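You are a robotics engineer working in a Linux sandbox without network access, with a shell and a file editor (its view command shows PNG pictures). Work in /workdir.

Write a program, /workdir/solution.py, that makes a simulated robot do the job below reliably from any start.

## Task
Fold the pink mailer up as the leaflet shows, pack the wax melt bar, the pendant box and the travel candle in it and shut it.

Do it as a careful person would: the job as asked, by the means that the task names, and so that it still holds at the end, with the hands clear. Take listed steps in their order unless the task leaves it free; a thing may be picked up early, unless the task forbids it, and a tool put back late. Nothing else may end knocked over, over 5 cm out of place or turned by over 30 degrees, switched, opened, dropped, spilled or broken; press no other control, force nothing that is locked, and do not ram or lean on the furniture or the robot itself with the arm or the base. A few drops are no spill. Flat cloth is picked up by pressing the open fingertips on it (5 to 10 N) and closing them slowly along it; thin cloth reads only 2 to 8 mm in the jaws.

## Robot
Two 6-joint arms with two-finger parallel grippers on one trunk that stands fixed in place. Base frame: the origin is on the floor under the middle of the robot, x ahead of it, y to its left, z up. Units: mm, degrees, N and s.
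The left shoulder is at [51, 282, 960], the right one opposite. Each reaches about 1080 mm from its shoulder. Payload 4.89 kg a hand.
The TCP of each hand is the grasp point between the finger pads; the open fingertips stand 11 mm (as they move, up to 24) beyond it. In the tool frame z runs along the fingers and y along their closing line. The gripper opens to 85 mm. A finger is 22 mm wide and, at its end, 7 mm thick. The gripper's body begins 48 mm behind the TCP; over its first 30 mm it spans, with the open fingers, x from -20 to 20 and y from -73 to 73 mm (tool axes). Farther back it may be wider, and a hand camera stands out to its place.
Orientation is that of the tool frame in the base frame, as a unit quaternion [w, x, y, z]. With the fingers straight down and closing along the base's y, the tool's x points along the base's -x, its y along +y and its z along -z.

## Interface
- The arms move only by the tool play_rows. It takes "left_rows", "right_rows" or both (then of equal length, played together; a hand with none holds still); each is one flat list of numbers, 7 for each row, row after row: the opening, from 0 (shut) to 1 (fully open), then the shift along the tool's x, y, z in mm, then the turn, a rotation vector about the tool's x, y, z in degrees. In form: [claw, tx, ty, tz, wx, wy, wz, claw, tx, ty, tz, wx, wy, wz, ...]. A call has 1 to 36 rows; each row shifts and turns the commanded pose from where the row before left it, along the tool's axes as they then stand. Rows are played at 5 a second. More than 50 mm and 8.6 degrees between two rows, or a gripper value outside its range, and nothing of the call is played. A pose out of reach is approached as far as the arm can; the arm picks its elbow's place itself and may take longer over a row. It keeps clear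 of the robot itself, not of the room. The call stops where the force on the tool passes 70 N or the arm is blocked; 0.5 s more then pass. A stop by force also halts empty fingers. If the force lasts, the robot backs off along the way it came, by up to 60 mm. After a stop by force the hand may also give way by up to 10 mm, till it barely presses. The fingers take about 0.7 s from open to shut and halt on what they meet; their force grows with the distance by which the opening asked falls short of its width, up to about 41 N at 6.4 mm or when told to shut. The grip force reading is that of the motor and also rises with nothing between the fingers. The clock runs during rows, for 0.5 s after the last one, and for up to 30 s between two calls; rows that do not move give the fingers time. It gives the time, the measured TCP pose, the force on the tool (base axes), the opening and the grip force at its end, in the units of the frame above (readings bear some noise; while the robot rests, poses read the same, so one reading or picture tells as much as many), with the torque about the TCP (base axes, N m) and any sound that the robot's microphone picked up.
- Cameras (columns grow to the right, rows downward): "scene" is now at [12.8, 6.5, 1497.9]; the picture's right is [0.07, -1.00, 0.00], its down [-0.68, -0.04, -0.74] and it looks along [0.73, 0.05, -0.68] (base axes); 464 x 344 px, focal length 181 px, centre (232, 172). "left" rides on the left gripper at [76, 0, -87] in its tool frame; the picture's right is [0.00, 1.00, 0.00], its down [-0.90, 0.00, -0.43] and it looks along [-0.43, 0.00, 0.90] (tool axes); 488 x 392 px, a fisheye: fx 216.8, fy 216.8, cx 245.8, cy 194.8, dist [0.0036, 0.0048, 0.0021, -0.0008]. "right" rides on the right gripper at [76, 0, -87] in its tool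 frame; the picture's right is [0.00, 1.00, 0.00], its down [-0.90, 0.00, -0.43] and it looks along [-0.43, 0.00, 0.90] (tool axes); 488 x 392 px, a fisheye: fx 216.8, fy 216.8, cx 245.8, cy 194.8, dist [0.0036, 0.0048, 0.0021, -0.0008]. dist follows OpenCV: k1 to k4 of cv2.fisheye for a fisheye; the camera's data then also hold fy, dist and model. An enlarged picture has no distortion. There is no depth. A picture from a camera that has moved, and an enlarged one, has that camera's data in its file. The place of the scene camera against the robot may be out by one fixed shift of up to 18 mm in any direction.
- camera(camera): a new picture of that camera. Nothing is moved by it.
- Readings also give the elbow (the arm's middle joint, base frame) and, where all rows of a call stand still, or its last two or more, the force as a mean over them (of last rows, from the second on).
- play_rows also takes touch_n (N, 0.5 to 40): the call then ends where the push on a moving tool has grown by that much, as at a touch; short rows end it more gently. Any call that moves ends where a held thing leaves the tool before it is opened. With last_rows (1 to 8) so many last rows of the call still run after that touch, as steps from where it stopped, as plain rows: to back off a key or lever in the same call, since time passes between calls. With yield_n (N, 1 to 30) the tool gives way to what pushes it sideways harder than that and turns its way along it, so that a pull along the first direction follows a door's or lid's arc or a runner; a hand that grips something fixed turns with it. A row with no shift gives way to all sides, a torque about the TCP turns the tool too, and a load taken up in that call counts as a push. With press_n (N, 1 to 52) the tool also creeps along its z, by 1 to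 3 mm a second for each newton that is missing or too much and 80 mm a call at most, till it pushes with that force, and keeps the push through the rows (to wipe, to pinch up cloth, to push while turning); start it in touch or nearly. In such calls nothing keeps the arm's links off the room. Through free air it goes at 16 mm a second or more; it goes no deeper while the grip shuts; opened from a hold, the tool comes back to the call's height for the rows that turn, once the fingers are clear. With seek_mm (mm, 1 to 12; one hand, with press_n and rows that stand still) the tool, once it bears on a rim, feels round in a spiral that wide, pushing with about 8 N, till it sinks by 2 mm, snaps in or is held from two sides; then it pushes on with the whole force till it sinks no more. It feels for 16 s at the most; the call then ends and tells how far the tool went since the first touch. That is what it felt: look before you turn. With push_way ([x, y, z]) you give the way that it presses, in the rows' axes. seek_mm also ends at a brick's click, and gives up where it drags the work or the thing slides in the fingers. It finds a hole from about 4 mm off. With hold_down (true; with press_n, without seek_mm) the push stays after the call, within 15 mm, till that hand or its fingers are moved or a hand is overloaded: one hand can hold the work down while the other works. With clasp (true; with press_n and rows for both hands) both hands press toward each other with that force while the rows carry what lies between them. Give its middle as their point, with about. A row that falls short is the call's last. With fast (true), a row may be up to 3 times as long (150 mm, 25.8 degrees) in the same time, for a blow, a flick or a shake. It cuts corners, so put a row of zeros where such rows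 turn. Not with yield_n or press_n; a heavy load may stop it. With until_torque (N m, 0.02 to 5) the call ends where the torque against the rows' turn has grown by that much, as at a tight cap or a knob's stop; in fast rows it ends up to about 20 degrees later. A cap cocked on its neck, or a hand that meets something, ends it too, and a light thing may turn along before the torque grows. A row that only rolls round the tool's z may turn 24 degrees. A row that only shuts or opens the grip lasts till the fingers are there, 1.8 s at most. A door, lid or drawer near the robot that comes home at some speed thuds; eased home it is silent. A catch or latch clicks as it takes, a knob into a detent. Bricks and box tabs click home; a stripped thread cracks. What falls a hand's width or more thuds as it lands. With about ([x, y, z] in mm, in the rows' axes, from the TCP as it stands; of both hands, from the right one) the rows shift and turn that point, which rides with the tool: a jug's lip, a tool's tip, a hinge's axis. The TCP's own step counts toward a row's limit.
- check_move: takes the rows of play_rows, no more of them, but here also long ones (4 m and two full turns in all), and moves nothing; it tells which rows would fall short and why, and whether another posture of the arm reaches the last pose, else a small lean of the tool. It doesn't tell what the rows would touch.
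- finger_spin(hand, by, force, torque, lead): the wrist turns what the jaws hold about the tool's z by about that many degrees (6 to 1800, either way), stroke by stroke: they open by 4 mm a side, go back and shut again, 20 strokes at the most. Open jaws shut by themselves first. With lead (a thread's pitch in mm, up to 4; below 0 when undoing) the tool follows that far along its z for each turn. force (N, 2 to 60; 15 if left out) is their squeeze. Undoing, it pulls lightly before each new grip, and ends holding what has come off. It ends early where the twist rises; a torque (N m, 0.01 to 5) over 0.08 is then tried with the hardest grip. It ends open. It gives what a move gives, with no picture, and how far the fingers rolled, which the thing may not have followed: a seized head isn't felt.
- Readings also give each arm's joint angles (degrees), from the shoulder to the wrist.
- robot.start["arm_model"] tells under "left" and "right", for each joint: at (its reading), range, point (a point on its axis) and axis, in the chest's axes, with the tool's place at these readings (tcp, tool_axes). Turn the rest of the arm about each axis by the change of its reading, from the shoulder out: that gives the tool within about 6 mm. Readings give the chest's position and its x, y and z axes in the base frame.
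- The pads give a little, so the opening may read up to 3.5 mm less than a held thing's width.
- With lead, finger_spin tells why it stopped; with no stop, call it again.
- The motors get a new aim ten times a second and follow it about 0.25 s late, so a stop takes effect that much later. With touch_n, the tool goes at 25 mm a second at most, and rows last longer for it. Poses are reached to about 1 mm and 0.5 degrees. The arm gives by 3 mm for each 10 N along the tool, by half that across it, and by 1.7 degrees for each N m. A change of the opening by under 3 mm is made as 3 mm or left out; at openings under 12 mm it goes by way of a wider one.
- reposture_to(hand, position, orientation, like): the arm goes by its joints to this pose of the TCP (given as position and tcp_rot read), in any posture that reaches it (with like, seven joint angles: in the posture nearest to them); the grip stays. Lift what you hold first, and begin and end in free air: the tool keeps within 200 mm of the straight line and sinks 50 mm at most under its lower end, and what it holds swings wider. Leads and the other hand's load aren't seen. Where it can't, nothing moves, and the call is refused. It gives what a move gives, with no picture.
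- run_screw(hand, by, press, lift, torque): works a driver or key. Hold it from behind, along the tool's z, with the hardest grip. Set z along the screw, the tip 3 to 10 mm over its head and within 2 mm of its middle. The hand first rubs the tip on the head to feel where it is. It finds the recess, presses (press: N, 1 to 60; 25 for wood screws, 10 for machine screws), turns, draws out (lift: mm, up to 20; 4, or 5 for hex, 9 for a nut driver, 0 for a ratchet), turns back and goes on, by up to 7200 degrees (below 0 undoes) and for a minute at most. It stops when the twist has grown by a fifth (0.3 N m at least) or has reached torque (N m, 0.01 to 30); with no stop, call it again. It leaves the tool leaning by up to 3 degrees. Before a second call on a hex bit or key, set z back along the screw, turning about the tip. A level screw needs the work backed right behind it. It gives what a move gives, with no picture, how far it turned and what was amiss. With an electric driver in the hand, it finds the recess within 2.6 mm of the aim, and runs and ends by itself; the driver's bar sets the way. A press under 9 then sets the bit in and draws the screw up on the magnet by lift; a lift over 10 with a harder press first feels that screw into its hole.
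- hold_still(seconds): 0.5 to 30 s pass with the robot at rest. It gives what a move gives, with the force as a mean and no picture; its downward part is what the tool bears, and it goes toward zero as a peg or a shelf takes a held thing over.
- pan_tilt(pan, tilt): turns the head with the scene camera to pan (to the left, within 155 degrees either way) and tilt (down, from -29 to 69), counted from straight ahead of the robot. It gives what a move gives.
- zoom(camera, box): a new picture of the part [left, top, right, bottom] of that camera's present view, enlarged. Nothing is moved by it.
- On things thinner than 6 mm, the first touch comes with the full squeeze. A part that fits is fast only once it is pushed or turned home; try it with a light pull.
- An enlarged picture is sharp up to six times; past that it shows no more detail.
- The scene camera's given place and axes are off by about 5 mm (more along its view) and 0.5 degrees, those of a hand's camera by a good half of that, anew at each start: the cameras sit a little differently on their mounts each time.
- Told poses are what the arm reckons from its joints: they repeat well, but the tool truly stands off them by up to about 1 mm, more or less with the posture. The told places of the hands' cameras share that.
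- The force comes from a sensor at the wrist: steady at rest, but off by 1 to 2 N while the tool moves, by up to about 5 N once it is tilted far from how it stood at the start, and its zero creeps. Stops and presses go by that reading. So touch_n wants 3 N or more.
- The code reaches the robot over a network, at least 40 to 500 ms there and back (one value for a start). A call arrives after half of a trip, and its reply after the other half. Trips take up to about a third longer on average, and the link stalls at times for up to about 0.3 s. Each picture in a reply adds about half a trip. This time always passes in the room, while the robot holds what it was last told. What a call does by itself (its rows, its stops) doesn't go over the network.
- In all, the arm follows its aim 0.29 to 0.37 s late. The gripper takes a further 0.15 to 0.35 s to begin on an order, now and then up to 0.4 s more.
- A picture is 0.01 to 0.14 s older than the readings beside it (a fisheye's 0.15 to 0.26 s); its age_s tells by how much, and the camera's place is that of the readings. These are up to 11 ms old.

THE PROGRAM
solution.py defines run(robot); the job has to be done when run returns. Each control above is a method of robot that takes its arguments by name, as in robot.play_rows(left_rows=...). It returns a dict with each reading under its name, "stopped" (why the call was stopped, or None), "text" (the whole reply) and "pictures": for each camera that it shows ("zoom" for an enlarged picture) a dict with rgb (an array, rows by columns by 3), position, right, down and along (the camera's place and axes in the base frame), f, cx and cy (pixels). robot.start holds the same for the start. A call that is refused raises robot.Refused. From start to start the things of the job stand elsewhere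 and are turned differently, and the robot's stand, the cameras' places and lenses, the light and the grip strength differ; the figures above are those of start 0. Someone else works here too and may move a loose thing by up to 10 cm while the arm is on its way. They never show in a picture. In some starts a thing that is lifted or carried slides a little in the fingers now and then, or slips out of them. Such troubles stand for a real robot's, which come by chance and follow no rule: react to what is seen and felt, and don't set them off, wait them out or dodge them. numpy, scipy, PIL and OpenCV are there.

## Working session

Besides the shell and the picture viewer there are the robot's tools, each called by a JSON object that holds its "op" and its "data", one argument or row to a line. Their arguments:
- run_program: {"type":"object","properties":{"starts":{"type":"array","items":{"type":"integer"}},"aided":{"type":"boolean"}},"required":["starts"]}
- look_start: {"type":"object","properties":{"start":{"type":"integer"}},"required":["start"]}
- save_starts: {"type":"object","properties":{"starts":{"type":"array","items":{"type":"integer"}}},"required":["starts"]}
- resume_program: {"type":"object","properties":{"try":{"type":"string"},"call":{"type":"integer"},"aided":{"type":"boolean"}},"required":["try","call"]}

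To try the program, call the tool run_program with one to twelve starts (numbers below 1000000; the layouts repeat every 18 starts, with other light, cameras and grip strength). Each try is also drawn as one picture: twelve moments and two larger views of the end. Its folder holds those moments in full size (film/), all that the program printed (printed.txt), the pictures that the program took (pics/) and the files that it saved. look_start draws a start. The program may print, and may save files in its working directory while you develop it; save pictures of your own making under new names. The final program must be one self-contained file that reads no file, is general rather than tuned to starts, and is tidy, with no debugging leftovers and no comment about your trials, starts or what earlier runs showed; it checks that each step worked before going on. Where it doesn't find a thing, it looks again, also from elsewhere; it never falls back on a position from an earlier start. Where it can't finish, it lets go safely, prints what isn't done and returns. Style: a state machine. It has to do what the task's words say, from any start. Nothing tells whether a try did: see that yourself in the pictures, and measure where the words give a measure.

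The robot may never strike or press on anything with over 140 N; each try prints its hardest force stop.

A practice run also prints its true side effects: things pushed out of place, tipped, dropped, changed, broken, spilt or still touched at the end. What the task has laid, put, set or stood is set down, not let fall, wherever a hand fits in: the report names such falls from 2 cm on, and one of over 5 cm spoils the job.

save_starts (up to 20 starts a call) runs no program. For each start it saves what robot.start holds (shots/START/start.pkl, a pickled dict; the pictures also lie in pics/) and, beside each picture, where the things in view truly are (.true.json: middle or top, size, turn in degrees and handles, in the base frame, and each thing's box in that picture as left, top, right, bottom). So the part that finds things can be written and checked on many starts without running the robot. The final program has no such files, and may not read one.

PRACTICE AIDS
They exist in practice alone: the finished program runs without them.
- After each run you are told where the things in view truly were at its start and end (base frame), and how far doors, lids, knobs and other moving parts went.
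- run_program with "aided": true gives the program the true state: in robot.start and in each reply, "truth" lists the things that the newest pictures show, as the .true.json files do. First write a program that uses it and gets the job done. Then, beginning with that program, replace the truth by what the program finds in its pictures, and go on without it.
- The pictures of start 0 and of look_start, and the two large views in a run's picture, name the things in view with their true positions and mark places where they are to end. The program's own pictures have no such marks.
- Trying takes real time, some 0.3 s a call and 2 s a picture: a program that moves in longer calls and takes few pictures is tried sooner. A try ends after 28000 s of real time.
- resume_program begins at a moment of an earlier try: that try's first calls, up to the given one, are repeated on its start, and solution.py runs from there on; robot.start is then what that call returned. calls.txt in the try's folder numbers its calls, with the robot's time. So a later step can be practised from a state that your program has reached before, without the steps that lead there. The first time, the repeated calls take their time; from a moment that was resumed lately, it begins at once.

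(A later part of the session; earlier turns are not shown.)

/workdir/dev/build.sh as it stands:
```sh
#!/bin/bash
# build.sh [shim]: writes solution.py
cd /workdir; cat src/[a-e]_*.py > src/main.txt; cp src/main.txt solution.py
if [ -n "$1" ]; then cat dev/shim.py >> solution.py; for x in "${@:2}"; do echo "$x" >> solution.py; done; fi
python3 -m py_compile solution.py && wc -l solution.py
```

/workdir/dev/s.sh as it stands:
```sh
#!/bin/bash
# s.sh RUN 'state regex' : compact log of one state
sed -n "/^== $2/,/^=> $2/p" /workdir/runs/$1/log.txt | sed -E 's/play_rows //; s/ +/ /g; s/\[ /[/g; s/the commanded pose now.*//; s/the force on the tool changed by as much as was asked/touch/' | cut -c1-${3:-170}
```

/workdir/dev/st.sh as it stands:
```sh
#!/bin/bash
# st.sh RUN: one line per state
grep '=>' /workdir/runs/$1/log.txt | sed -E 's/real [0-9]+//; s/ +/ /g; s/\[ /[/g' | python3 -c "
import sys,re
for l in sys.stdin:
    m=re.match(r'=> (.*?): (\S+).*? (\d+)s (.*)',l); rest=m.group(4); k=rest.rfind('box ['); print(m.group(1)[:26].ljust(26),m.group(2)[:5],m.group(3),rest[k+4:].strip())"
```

```bash
cd /workdir; dev/s.sh 081_start4015 'take the wax' 200 | grep -E '^(==|=>)|camera' | head -20; dev/s.sh 081_start4030 'take the trav|lay the trav' 200 | grep -E '^(==|=>)|camera' | head -20; dev/build.sh; awk 'length>110' solution.py | wc -l; grep -nE 'truth|pickle|open\(|shim|OPT|print' solution.py; cp solution.py solution_082.py; rm -rf src_082; cp -r src src_082; df -h /workdir | tail -1
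```

```text
== take the wax melt bar (after call 157)
 159 470s camera | melt[15. -444. 12.]-70t0 box[96. -419. 12.]-77t0 candle[177. -393. 12.]-67t0
 162 474s camera | melt[15. -444. 12.]-70t0 box[96. -419. 12.]-77t0 candle[177. -393. 12.]-67t0
=> take the wax melt bar: False 490s real 1435 melt[15. -442. 12.]-68t0 box[95. -419. 12.]-77t0 candle[176. -393. 12.]-67t0 box [696. 168.] 0 z742 t0 err [-1.1 0.4 -0.3] 0.1
== take the wax melt bar (after call 172)
 174 493s camera | melt[15. -442. 12.]-68t0 box[95. -419. 12.]-77t0 candle[176. -393. 12.]-67t0
 177 497s camera | melt[15. -442. 12.]-68t0 box[95. -419. 12.]-77t0 candle[176. -393. 12.]-67t0
=> take the wax melt bar: True 510s real 1499 melt[17. -442. 47.]-68t0 box[95. -419. 12.]-77t0 candle[176. -393. 12.]-67t0 box [696. 168.] 0 z742 t0 err [-1.1 0.4 -0.3] 0.1
1472 solution.py
0
1444:        print(f"Was stopped while trying to {state.name}: {trouble}")
1460:            print(f"Could not {name}: {trouble}")
1466:            print(f"Did not manage to {name} (try {failures[name]}).")
1470:        print("Not done: " + "; ".join(names[index:]) + ".")
1472:        print("The mailer is folded, packed and shut.")
/dev/vda        252G  3.5G   78G   5% /
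```

```bash
cd /workdir; sed -n 1,460p solution.py
```

```text
"""Fold a roll-end mailer, pack a wax melt bar, a pendant box and a travel candle in it, shut it.

The blank is drawn to the table's edge, where the fingers get under its walls. One hand holds it
while the other folds. Card springs back, so each crease is bent past its angle and held a while.

Lengths are in mm, angles in degrees, forces in N. The mailer's frame lies on the table under the
middle of its floor: u runs from the front wall to the back wall, v to the left, z up.
"""
import re
from collections import Counter, namedtuple
from contextlib import suppress

import cv2
import numpy as np
from scipy.spatial.transform import Rotation

LEFT, RIGHT = 1, -1
NAMES = {LEFT: "left", RIGHT: "right"}
X, Y, Z = np.eye(3)


# ---------------------------------------------------------------------------------------------
# Frames and poses
# ---------------------------------------------------------------------------------------------

def turn(axis, degrees):
    return Rotation.from_rotvec(np.asarray(axis, float) * np.radians(degrees)).as_matrix()


def turn_between(first, second):
    """The rotation vector, in the first axes, that leads to the second."""
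    return np.degrees(Rotation.from_matrix(first.T @ second).as_rotvec())


def wrap(degrees, period=360):
    return (degrees + period / 2) % period - period / 2


def steps(first, last, step):
    return np.linspace(first, last, int(np.ceil(abs(last - first) / step)) + 1)


class Pose(namedtuple("Pose", "point axes opening")):
    """A hand's TCP, its axes as columns and its opening from 0 to 1."""

    def shifted(self, u=0.0, v=0.0, z=0.0):
        return self._replace(point=self.point + [u, v, z])

    def backed(self, distance):
        return self._replace(point=self.point - distance * self.axes[:, 2])

    def opened(self, opening):
        return self._replace(opening=opening)


class Frame:
    """A level frame: its origin in the base frame and its turn about the vertical."""

    def __init__(self, origin, yaw):
        self.origin = np.array(origin, float)
        self.yaw = float(yaw)
        self.axes = turn(Z, yaw)

    def to_base(self, points):
        return np.asarray(points, float) @ self.axes.T + self.origin

    def to_local(self, points):
        return (np.asarray(points, float) - self.origin) @ self.axes

    def pose_to_base(self, pose):
        return Pose(self.to_base(pose.point), self.axes @ pose.axes, pose.opening)

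    def pose_to_local(self, pose):
        return Pose(self.to_local(pose.point), self.axes.T @ pose.axes, pose.opening)

    def shifted(self, u=0.0, v=0.0, z=0.0):
        return Frame(self.to_base([u, v, z]), self.yaw)

    def at_height(self, z):
        return Frame([*self.origin[:2], z], self.yaw)


BASE = Frame([0, 0, 0], 0)


# ---------------------------------------------------------------------------------------------
# The mailer: panels on hinges, given as they lie in the flat blank
# ---------------------------------------------------------------------------------------------

CARD = 3.0
HALF_DEPTH = 54.0
LID_HINGE = 121.5
TUCK_HINGE = 226.5
EAR_HINGE = 89.5
WING_HINGE = 82.0
WALL_MIDDLE = 90.0
RIM = 70.0

Panel = namedtuple("Panel", "parent hinge outward outline")


def arc(u, v, radius, first, last, count=5):
    return [(u + radius * np.cos(a), v + radius * np.sin(a))
            for a in np.radians(np.linspace(first, last, count))]


def rectangle(u0, u1, v0, v1):
    return [(u0, v0), (u1, v0), (u1, v1), (u0, v1)]


def mailer_panels():
    front = [(-54, -91), (-54, 91), (-122, 91), *arc(-122, 0, 10, 90, -90), (-122, -91)]
    tuck = [(TUCK_HINGE, -77.5), *arc(266, -57.5, 20, -90, 0), *arc(266, 57.5, 20, 0, 90),
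            (TUCK_HINGE, 77.5)]
    ear = [(56.5, EAR_HINGE), (119, EAR_HINGE), (118, 115), (104, 140), (56.5, 140)]
    wing = [(122, WING_HINGE), (217, WING_HINGE), (196, 141), (166, 141), (148, 128), (132, 106)]
    inner = [(-52, 168.3), (52, 168.3), (48.5, 234), (-48.5, 234)]
    panels = {
        "floor": Panel(None, None, None, rectangle(-54, 54, -93.5, 93.5)),
        "front": Panel("floor", -HALF_DEPTH * X, -X, front),
        "back": Panel("floor", HALF_DEPTH * X, X, rectangle(54, LID_HINGE, -91, 91)),
        "lid": Panel("back", LID_HINGE * X, X, rectangle(LID_HINGE, TUCK_HINGE, -82.5, 82.5)),
        "tuck": Panel("lid", TUCK_HINGE * X, X, tuck),
    }
    for side in (LEFT, RIGHT):
        for name, parent, hinge, outline in (
                ("front ear", "front", EAR_HINGE, [(-u, v) for u, v in ear]),
                ("back ear", "back", EAR_HINGE, ear),
                ("wing", "lid", WING_HINGE, wing),
                ("outer", "floor", 93.5, rectangle(-55.5, 55.5, 93.5, 161)),
                ("top", ("outer", side), 161, rectangle(-52, 52, 161, 168.3)),
                ("inner", ("top", side), 168.3, inner)):
            panels[name, side] = Panel(parent, hinge * side * Y, side * Y,
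                                       [(u, v * side) for u, v in outline])
    return panels


PANELS = mailer_panels()


def panel_place(folds, name):
    """The rotation and shift that take a panel from the flat blank to its folded place."""
    panel = PANELS[name]
    if panel.parent is None:
        return np.eye(3), np.zeros(3)
    axes, shift = panel_place(folds, panel.parent)
    own = turn(np.cross(panel.outward, Z), folds.get(name, 0))
    pivot = panel.hinge + CARD / 2 * Z
    return axes @ own, axes @ (pivot - own @ pivot) + shift


def outer_face(folds, name, u, v):
    """A point on the side of a panel that lay on the table, and the normal there."""
    axes, shift = panel_place(folds, name)
    return axes @ [u, v, 0] + shift, -axes[:, 2]


def loop(outline, height, step=4.0):
    """An outline as a close row of points at a height."""
    corners = np.array(outline, float)
    points = np.vstack([np.linspace(a, b, int(np.linalg.norm(b - a) / step) + 1, endpoint=False)
                        for a, b in zip(corners, np.roll(corners, -1, 0)) if (a != b).any()])
    return np.column_stack([points, np.full(len(points), height)])


def panel_rim(folds, name, eye=None):
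    """The rim of the panel's face that is turned to the eye; without one, of its outer face."""
    axes, shift = panel_place(folds, name)
    inside = eye is not None and (eye - shift) @ axes[:, 2] > CARD / 2
    return loop(PANELS[name].outline, CARD * inside) @ axes.T + shift


def carried_by(name):
    """The panel and all that hang on it."""
    return [name] + [further for other, panel in PANELS.items() if panel.parent == name
                     for further in carried_by(other)]


# ---------------------------------------------------------------------------------------------
# Seeing
# ---------------------------------------------------------------------------------------------

# tint: a map of the picture that is high on the thing and falls by about 1 at its outline.
# faces: gives the thing's faces, as an eye at some place in its frame sees them.
# screens: likewise gives faces whose place is unsure; they hide outline but add none.
Looks = namedtuple("Looks", "tint faces screens", defaults=(lambda eye: [],))
BLUE_TO_GREEN = 1.06  # of the pink card in white light
BRIGHT = 195.0  # the level of a well exposed picture's bright parts


def pinkness(rgb):
    return ((rgb[..., 0] + rgb[..., 2]) / 2 - rgb[..., 1]) / 25


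def cardness(rgb):
    """Pink, or so bright that the camera shows no colour any more."""
    return np.maximum(pinkness(rgb), (rgb[..., ::2].min(-1) - 225) / 25)


def yellowness(rgb):
    return 8 * (rgb[..., :2].min(-1) - rgb[..., 2]) / (rgb.max(-1) + 25)


def tealness(rgb):
    return 4 * (rgb[..., 1:].min(-1) - rgb[..., 0]) / (rgb.max(-1) + 25)


def paleness(rgb):
    """Bright and of little colour: white and tin stand out from wood, card and a dark table."""
    warmth = (rgb[..., 0] - rgb[..., 1:].mean(-1)) / (rgb[..., 0] + 25)
    return np.maximum(1.5 * np.log(rgb.min(-1) + 25) - 8 * np.abs(warmth + 0.1), 5.3)


def mailer_looks(folds):
    """Once the back wall is up, it and all that it carries may sway."""
    unsure = carried_by("back") if "back" in folds else []
    steady = [name for name in PANELS if name not in unsure]
    outsides = [panel_rim(folds, ("outer", side)) for side in (LEFT, RIGHT) if ("outer", side) in folds]
    return Looks(cardness,
                 lambda eye: outsides + [panel_rim(folds, name, eye) for name in steady],
                 lambda eye: [panel_rim(folds, name, eye) for name in unsure])


def pick(image, pixels):
    """The image's values at these places; NaN off the picture."""
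    flat = (pixels - 0.5).astype(np.float32)
    return cv2.remap(image, flat[..., 0], flat[..., 1], cv2.INTER_LINEAR, borderValue=(np.nan,) * 4)


class View:
    """A hand camera's picture, freed of its colour cast and brightened if it is dim.

    mount: the camera's error of place and turn, in its own axes."""

    def __init__(self, picture, mount, cast):
        self.lens = picture
        self.mount = mount
        self.eye = np.array(picture["position"], float)
        self.axes = np.array([picture["right"], picture["down"], picture["along"]], float)
        gain = max(1.0, BRIGHT / np.percentile(picture["rgb"].mean(-1), 95))
        self.rgb = cv2.GaussianBlur(np.float32(gain * picture["rgb"] / cast), (0, 0), 0.7)
        self.washed_out = np.mean(picture["rgb"].min(-1) > 240)

    def project(self, points):
        rays = (points - self.eye) @ self.axes.T
        rays = rays + self.mount[:3] + np.cross(np.radians(self.mount[3:]), rays)
        across = np.hypot(rays[..., 0], rays[..., 1]) + 1e-9
        angle = np.arctan2(across, rays[..., 2])
        bent = angle * np.polyval([*self.lens["dist"][::-1], 1], angle ** 2)
        return (rays[..., :2] * (bent / across)[..., None] * [self.lens["f"], self.lens["fy"]]
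                + [self.lens["cx"], self.lens["cy"]])

    def loops(self, frame, faces):
        return [self.project(frame.to_base(face)) for face in faces]

    def colour_cast(self):
        """How cool or warm the picture is, judged by the card; its red may be clipped."""
        _, green, blue = self.rgb[pinkness(self.rgb) > 0.5].T
        cool = np.median(blue / green) / BLUE_TO_GREEN
        return np.array([1 / cool, 1, cool])

    def shows_pink(self, frame, points):
        return pick(pinkness(self.rgb), self.project(frame.to_base(points))[None])[0] > 0.5

    def from_above(self, image, frame, us, vs):
        """The image laid onto a grid in the frame's level plane."""
        grid = np.stack(np.broadcast_arrays(us[:, None], vs[None, :], 0.0), -1)
        return pick(image, self.project(frame.to_base(grid)))


def piece_middles(loops):
    """A loop's pieces run from each of its points to the next."""
    return np.vstack([(points + np.roll(points, -1, 0)) / 2 for points in loops])


def piece_normals(loops):
    """The outward normals of the pieces of these plane loops."""
    normals = []
    for points in loops:
        along = np.roll(points, -1, 0) - points
        sense = np.sign(np.sum(points[:, 0] * along[:, 1] - points[:, 1] * along[:, 0]))
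        length = np.linalg.norm(along, axis=1, keepdims=True) + 1e-9
        normals.append(sense * along[:, ::-1] * [1, -1] / length)
    return np.vstack(normals)


def common_outline(loops, screens, shape, gaps):
    """Which pieces of the loops have free room at each of the gaps outside them; their normals."""
    fine = 4
    cover = np.zeros((shape[0] * fine, shape[1] * fine), np.uint8)
    for points in loops + screens:
        cv2.fillPoly(cover, [np.int32(points * fine)], 1)
    middles, normals = piece_middles(loops), piece_normals(loops)
    free = np.ones(len(middles), bool)
    for gap in gaps:
        column, row = np.int32((middles + gap * normals) * fine).T
        free &= (column >= 0) & (row >= 0) & (column < cover.shape[1]) & (row < cover.shape[0])
        free[free] = cover[row[free], column[free]] == 0
    return free, normals[free]


def search(view, looks, top, region, cell, yaws):
    """The best match of a thing's plan outline in a region: its frame and a score up to 1.

    region: a frame at the height of the thing's foot and how far to look along its two axes."""
    frame, half_u, half_v = region
    faces = looks.faces(1e4 * Z)
    size = max(np.abs(face[:, :2]).max() for face in faces) + 4 * cell
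    free, normals = common_outline([face[:, :2] + size for face in faces], [],
                                   (int(2 * size),) * 2, (1, 2 * cell))
    every = max(1, len(normals) // 48)
    points, normals = piece_middles(faces)[free][::every, :2], normals[::every]
    margin = int(1.5 * size / cell)
    us, vs = (cell * np.arange(-n, n + 1) for n in
              (int(half_u / cell) + margin, int(half_v / cell) + margin))
    plan = view.from_above(looks.tint(view.rgb), frame.shifted(z=top), us, vs)

    def at(offset):
        row, column = margin + np.rint(offset / cell).astype(int)
        return plan[row:row + len(us) - 2 * margin, column:column + len(vs) - 2 * margin]

    best = (-1.0, None)
    for yaw in yaws:
        spin = turn(Z, yaw)[:2, :2].T
        score = sum(np.fmin(np.fmax(at(point - 2 * cell * normal) - at(point + 2 * cell * normal), 0), 1)
                    for point, normal in zip(points @ spin, normals @ spin)) / len(points)
        score = cv2.blur(score, (3, 3))
        row, column = np.unravel_index(score.argmax(), score.shape)
        if score[row, column] > best[0]:
            origin = frame.to_base([us[row + margin], vs[column + margin], 0])
            best = (float(score[row, column]), Frame(origin, frame.yaw + yaw))
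    return best[1], best[0]


def trace(view, frame, looks, reach):
    """Outline points of a thing, the edges found within reach of them, and the normals there."""
    eye = frame.to_local(view.eye)
    faces = looks.faces(eye)
    free, normals = common_outline(view.loops(frame, faces), view.loops(frame, looks.screens(eye)),
                                   view.rgb.shape, (0.7, 3))
    points = piece_middles(faces)[free]
    if not len(points):
        return points, normals, normals, 0
    pixels = view.project(frame.to_base(points))
    offsets = np.arange(-reach - 1.5, reach + 1.6, 0.25)
    profile = pick(looks.tint(view.rgb), pixels[:, None] + offsets[:, None] * normals[:, None])
    fall = np.nan_to_num(profile[:, :-12] - profile[:, 12:])
    peak = fall.argmax(1)
    found = (fall.max(1) > 0.35) & (peak > 0) & (peak < fall.shape[1] - 1)
    edges = pixels + offsets[6 + peak, None] * normals
    return points[found], edges[found], normals[found], len(points)


def align(views, frame, looks, height_play=0.0, mounts=(), reaches=(8, 5, 3, 2, 2)):
    """Fit a thing's frame to its outline in the views; gives it and the share of outline seen.

    The given mounts, which belong to these views, are fitted along with it and changed in place."""
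    # Unknowns: the frame's shift and turn, how far the outline looks grown, and the mounts.
    play = np.array([50, 50, height_play, 20, 0.5] + [3, 3, 5, 0.3, 0.3, 0.3] * len(mounts))
    amounts = np.zeros(len(play))

    def apply(values):
        for mount, own in zip(mounts, (values * play)[5:].reshape(-1, 6)):
            mount[:] = own
        return Frame(frame.origin + values[:3] * play[:3], frame.yaw + values[3] * play[3])

    def misses(values):
        moved = apply(values)
        return values[4] * play[4] + np.concatenate([
            np.sum((view.project(moved.to_base(points)) - edges) * normals, 1)
            for view, (points, edges, normals, _) in zip(views, traces)])

    for reach in reaches:
        traces = [trace(view, apply(amounts), looks, reach) for view in views]
        for _ in range(3):
            miss = misses(amounts)
            slope = np.column_stack([(misses(amounts + nudge) - miss) / 1e-3
                                     for nudge in 1e-3 * np.eye(len(play))])
            weighted = slope.T / (1 + (3 * miss / reach) ** 2)
            amounts -= np.linalg.solve(weighted @ slope + np.eye(len(play)), weighted @ miss + amounts)
    share = np.sum(np.abs(misses(amounts)) < 1.5) / max(1, sum(count for *_, count in traces))
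    return apply(amounts), share


def fold_angle(view, frame, folds, name):
    """The angle at which the rims of a panel and of those on it fit the picture best; its score."""
    tint = pinkness(view.rgb) * np.sqrt(100 / (view.rgb.mean(-1) + 10))  # makes up for shade
    eye = frame.to_local(view.eye)

    def score(angle):
        loops = view.loops(frame, [panel_rim({**folds, name: angle}, other, eye)
                                   for other in carried_by(name)])
        middles, normals = piece_middles(loops)[:, None], piece_normals(loops)[:, None]
        profile = pick(tint, middles + np.array([-2, -1, 1, 2])[:, None] * normals)
        fall = np.nan_to_num(profile[:, :2].max(1) - profile[:, 2:].min(1))
        return fall.clip(0, 1).mean() - 0.5 * (profile.max(1) < 0.3).mean()

    angles = steps(0 if PANELS[name].parent == "floor" else -44, 130, 2)
    scores = [score(angle) for angle in angles]
    return angles[np.argmax(scores)], max(scores)


def find_table_edge(view, height):
    """A frame on the table's front edge and the strength of the step in colour there.

    The edge is a straight step that has the table's own colour behind it."""
    us, vs = np.arange(-300.0, 13), np.arange(-300.0, 301, 3)
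    shade = np.log(view.rgb + 10)
    image = np.dstack([4 * shade - 3 * shade.mean(-1, keepdims=True), cardness(view.rgb)])
    best = (-1.0, None)
    for yaw in steps(-15, 15, 0.25):
        frame = Frame([*view.eye[:2], height], yaw)
        plan = view.from_above(image, frame, us, vs)
        colour, bare = plan[..., :3], plan[..., 3] < 0.5
        like_table = np.linalg.norm(colour - np.median(colour[-20:][bare[-20:]], 0), axis=-1) < 0.6
        bare = bare[:-7] & bare[4:-3]
        step = (colour[4:-3] - colour[:-7]).clip(-0.5, 0.5)
        step[~(bare & like_table[7:])] = 0
        strength = np.linalg.norm(step.sum(1), axis=1) / np.maximum(bare.sum(1), len(vs) / 2)
        if strength.max() > best[0]:
            best = (strength.max(), frame.shifted(u=us[2 + strength.argmax()]))
    return best[1], best[0]


# marks: a tint, the place along the thing's top where it must show, and its least value there.
# end: the side of the mailer that the thing is pushed to; 0 is the middle.
# held_at: the fingertips' height over its foot. They find no room between the candle's neighbours.
Item = namedtuple("Item", "name length width height looks marks end held_at")


def solid_looks(tint, outlines, heights):
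    faces = [loop(outline, height, 2.0) for outline in outlines for height in heights]
    return Looks(tint, lambda eye: faces)


BAR_ENDS = [rectangle(15, 42, -21.5, 21.5), rectangle(-42, -15, -21.5, 21.5)]  # beside its label
BAR = Item("wax melt bar", 84, 43, 16, solid_looks(yellowness, BAR_ENDS, (0, 16)),
           [(yellowness, -31, 1.2), (paleness, 0, 5.9), (yellowness, 31, 1.2)], RIGHT, 0.8)
PENDANT = Item("pendant box", 68, 46, 16, solid_looks(tealness, [rectangle(-34, 34, -23, 23)], (0, 16)),
               [(tealness, -22, 0.3), (tealness, 22, 0.3)], LEFT, 0.8)
CANDLE = Item("travel candle", 51, 51, 17, solid_looks(paleness, [arc(0, 0, 25.5, 0, 350, 36)], (17,)),
              [(paleness, -10, 5.9), (paleness, 10, 5.9)], 0, 6.0)
ITEMS = (BAR, PENDANT, CANDLE)


def spot(view, item, region, least_share=0.4):
    """The frame at a thing's foot, if the thing shows in this region of the view."""
    yaws = [0] if item.length == item.width else steps(-90, 84, 6)
    place, score = search(view, item.looks, item.height, region, 2.5, yaws)
    place, share = align([view], place, item.looks, 0.5, reaches=(6, 4, 3, 2))
    top, patch = place.shifted(z=item.height), steps(-6, 6, 2)
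    marked = all(np.median(view.from_above(tint(view.rgb), top, u + patch, 2 * patch)) > least
                 for tint, u, least in item.marks)
    found = score > 0.5 and share > least_share and marked
    return place.at_height(region[0].origin[2]) if found else None


# ---------------------------------------------------------------------------------------------
# The hands
# ---------------------------------------------------------------------------------------------
```

```bash
cd /workdir; dev/s.sh 081_start4015 'take the wax' 170 | cut -c1-170 | head -48; dev/st.sh 081_start4030 | grep -i false | cut -c1-200
```

```text
== take the wax melt bar (after call 157)
 158 470s r 7r tips[130.4 -340.1 228.7] F[0. 0. 0.4] gap 85.2 grip 0 | melt[15. -444. 12.]-70t0 box[96. -419. 12.]-77t0 candle[177. -393. 12.]-67t0
 159 470s camera | melt[15. -444. 12.]-70t0 box[96. -419. 12.]-77t0 candle[177. -393. 12.]-67t0
 search [715.8 -271.6 743.7] -66 score 0.88
 align [712.8 -274.5 743.6] -69.4 moved [-3. -2.9 -0.1] share 0.80
 160 470s check_move | melt[15. -444. 12.]-70t0 box[96. -419. 12.]-77t0 candle[177. -393. 12.]-67t0 every row is in reach
 161 474s r 11r tips[17.7 -442.9 94.1] F[0.5 -0.2 0.6] gap 67.2 grip 0 | melt[15. -444. 12.]-70t0 box[96. -419. 12.]-77t0 candle[177. -393. 12.]-67t0
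 162 474s camera | melt[15. -444. 12.]-70t0 box[96. -419. 12.]-77t0 candle[177. -393. 12.]-67t0
 search [709.6 -273. 743.7] -69 score 0.90
 align [710.9 -275.1 743.2] -69.6 moved [1.3 -2.1 -0.5] share 0.77
 163 474s check_move | melt[15. -444. 12.]-70t0 box[96. -419. 12.]-77t0 candle[177. -393. 12.]-67t0 every row is in reach
 164 477s r 3r tips[15.2 -443.1 38.4] F[0.2 -0.1 0.7] gap 67.2 grip 0 | melt[15. -444. 12.]-70t0 box[96. -419. 12.]-77t0 candle[177. -393. 12.]-67t0
 165 479s r 8r tips[15.1 -444. 9.6] F[0. -0.1 0.9] gap 67.2 grip 0 touch_n=6 | melt[15. -444. 12.]-70t0 box[96. -419. 12.]-77t0 candle[177. -393. 12.]-67t0
 166 482s r 11r tips[15.4 -443.5 4.2] F[0.1 0.3 1.2] gap 67.2 grip 0 touch_n=3.5 | melt[15. -444. 12.]-70t0 box[96. -419. 12.]-77t0 candle[177. -393. 12.]-67t0 stopped in
 167 483s r 1r tips[15.1 -443.5 9.9] F[0.5 0.4 0. ] gap 67.2 grip 0 | melt[15. -444. 12.]-70t0 box[96. -419. 12.]-77t0 candle[177. -393. 12.]-67t0
 168 484s r 1r tips[15. -443.8 4.6] F[0.5 0.1 -0.1] gap 42.8 grip 17 | melt[16. -443. 12.]-69t0 box[96. -419. 12.]-77t0 candle[177. -393. 12.]-67t0
 169 485s r 2r tips[15.1 -443.8 4.8] F[0.4 0.3 0.1] gap 42.8 grip 17 | melt[15. -443. 12.]-69t0 box[95. -419. 12.]-77t0 candle[176. -393. 12.]-67t0
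 170 487s r 4r tips[14.7 -443.1 38.5] F[0.3 0.1 -0.1] gap 39.2 grip 0 | melt[15. -442. 12.]-68t0 box[95. -419. 12.]-77t0 candle[176. -393. 12.]-67t0 stopped in row 4 (rig
 171 489s r 1r tips[14.9 -443.3 44.1] F[0.7 -0.3 0.5] gap 67.2 grip 0 | melt[15. -442. 12.]-68t0 box[95. -419. 12.]-77t0 candle[176. -393. 12.]-67t0
 172 490s r 2r tips[14.9 -443.8 94.7] F[0.2 0. -0.5] gap 67.2 grip 0 | melt[15. -442. 12.]-68t0 box[95. -419. 12.]-77t0 candle[176. -393. 12.]-67t0
=> take the wax melt bar: False 490s real 1435 melt[15. -442. 12.]-68t0 box[95. -419. 12.]-77t0 candle[176. -393. 12.]-67t0 box [696. 168.] 0 z742 t0 err [-1.1 0.4 -0.3] 
== take the wax melt bar (after call 172)
 173 493s r 11r tips[130.3 -340.5 230.3] F[-0.1 0.1 0. ] gap 85.2 grip 0 | melt[15. -442. 12.]-68t0 box[95. -419. 12.]-77t0 candle[176. -393. 12.]-67t0
 174 493s camera | melt[15. -442. 12.]-68t0 box[95. -419. 12.]-77t0 candle[176. -393. 12.]-67t0
 search [715.8 -271.6 743.7] -66 score 0.90
 align [713.6 -272.9 743.6] -68.1 moved [-2.2 -1.4 -0.1] share 0.80
 175 493s check_move | melt[15. -442. 12.]-68t0 box[95. -419. 12.]-77t0 candle[176. -393. 12.]-67t0 every row is in reach
 176 497s r 11r tips[17.9 -441.4 94.2] F[1. 0.3 0.1] gap 67.2 grip 0 | melt[15. -442. 12.]-68t0 box[95. -419. 12.]-77t0 candle[176. -393. 12.]-67t0
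 177 497s camera | melt[15. -442. 12.]-68t0 box[95. -419. 12.]-77t0 candle[176. -393. 12.]-67t0
 search [710.4 -271.5 743.7] -68 score 0.91
 align [711.9 -273.7 743.3] -68.3 moved [1.5 -2.1 -0.4] share 0.76
 178 497s check_move | melt[15. -442. 12.]-68t0 box[95. -419. 12.]-77t0 candle[176. -393. 12.]-67t0 every row is in reach
 179 500s r 3r tips[15.9 -441.9 39.1] F[0. -0.1 1. ] gap 67.2 grip 0 | melt[15. -442. 12.]-68t0 box[95. -419. 12.]-77t0 candle[176. -393. 12.]-67t0
 180 502s r 8r tips[15.8 -442.7 9.7] F[-0.3 0.3 0.2] gap 67.2 grip 0 touch_n=6 | melt[15. -442. 12.]-68t0 box[95. -419. 12.]-77t0 candle[176. -393. 12.]-67t0
 181 504s r 11r tips[15.2 -442.1 4.1] F[0.3 -0.2 0.4] gap 67.2 grip 0 touch_n=3.5 | melt[16. -442. 12.]-68t0 box[95. -419. 12.]-77t0 candle[176. -393. 12.]-67t0 stopped i
 182 505s r 1r tips[16.3 -442.1 10.4] F[0.3 0. 0.6] gap 67.2 grip 0 | melt[16. -442. 12.]-68t0 box[95. -419. 12.]-77t0 candle[176. -393. 12.]-67t0
 183 507s r 1r tips[16.1 -442.4 4.9] F[0.2 -0.1 0. ] gap 43.2 grip 17 | melt[16. -442. 12.]-68t0 box[95. -419. 12.]-77t0 candle[176. -393. 12.]-67t0
 184 508s r 2r tips[16.2 -442.4 5. ] F[0.3 0. -0.2] gap 43.2 grip 17 | melt[16. -442. 12.]-68t0 box[95. -419. 12.]-77t0 candle[176. -393. 12.]-67t0
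 185 510s r 4r tips[16.9 -441.8 39.2] F[0.4 -0.2 -0.5] gap 43.2 grip 17 | melt[17. -442. 47.]-68t0 box[95. -419. 12.]-77t0 candle[176. -393. 12.]-67t0
=> take the wax melt bar: True 510s real 1499 melt[17. -442. 47.]-68t0 box[95. -419. 12.]-77t0 candle[176. -393. 12.]-67t0 box [696. 168.] 0 z742 t0 err [-1.1 0.4 -0.3] 0
take the travel candle     False 600 [694. 169.] 0 z741 t0 err [1. -1.2 -0.4] -0.8
```

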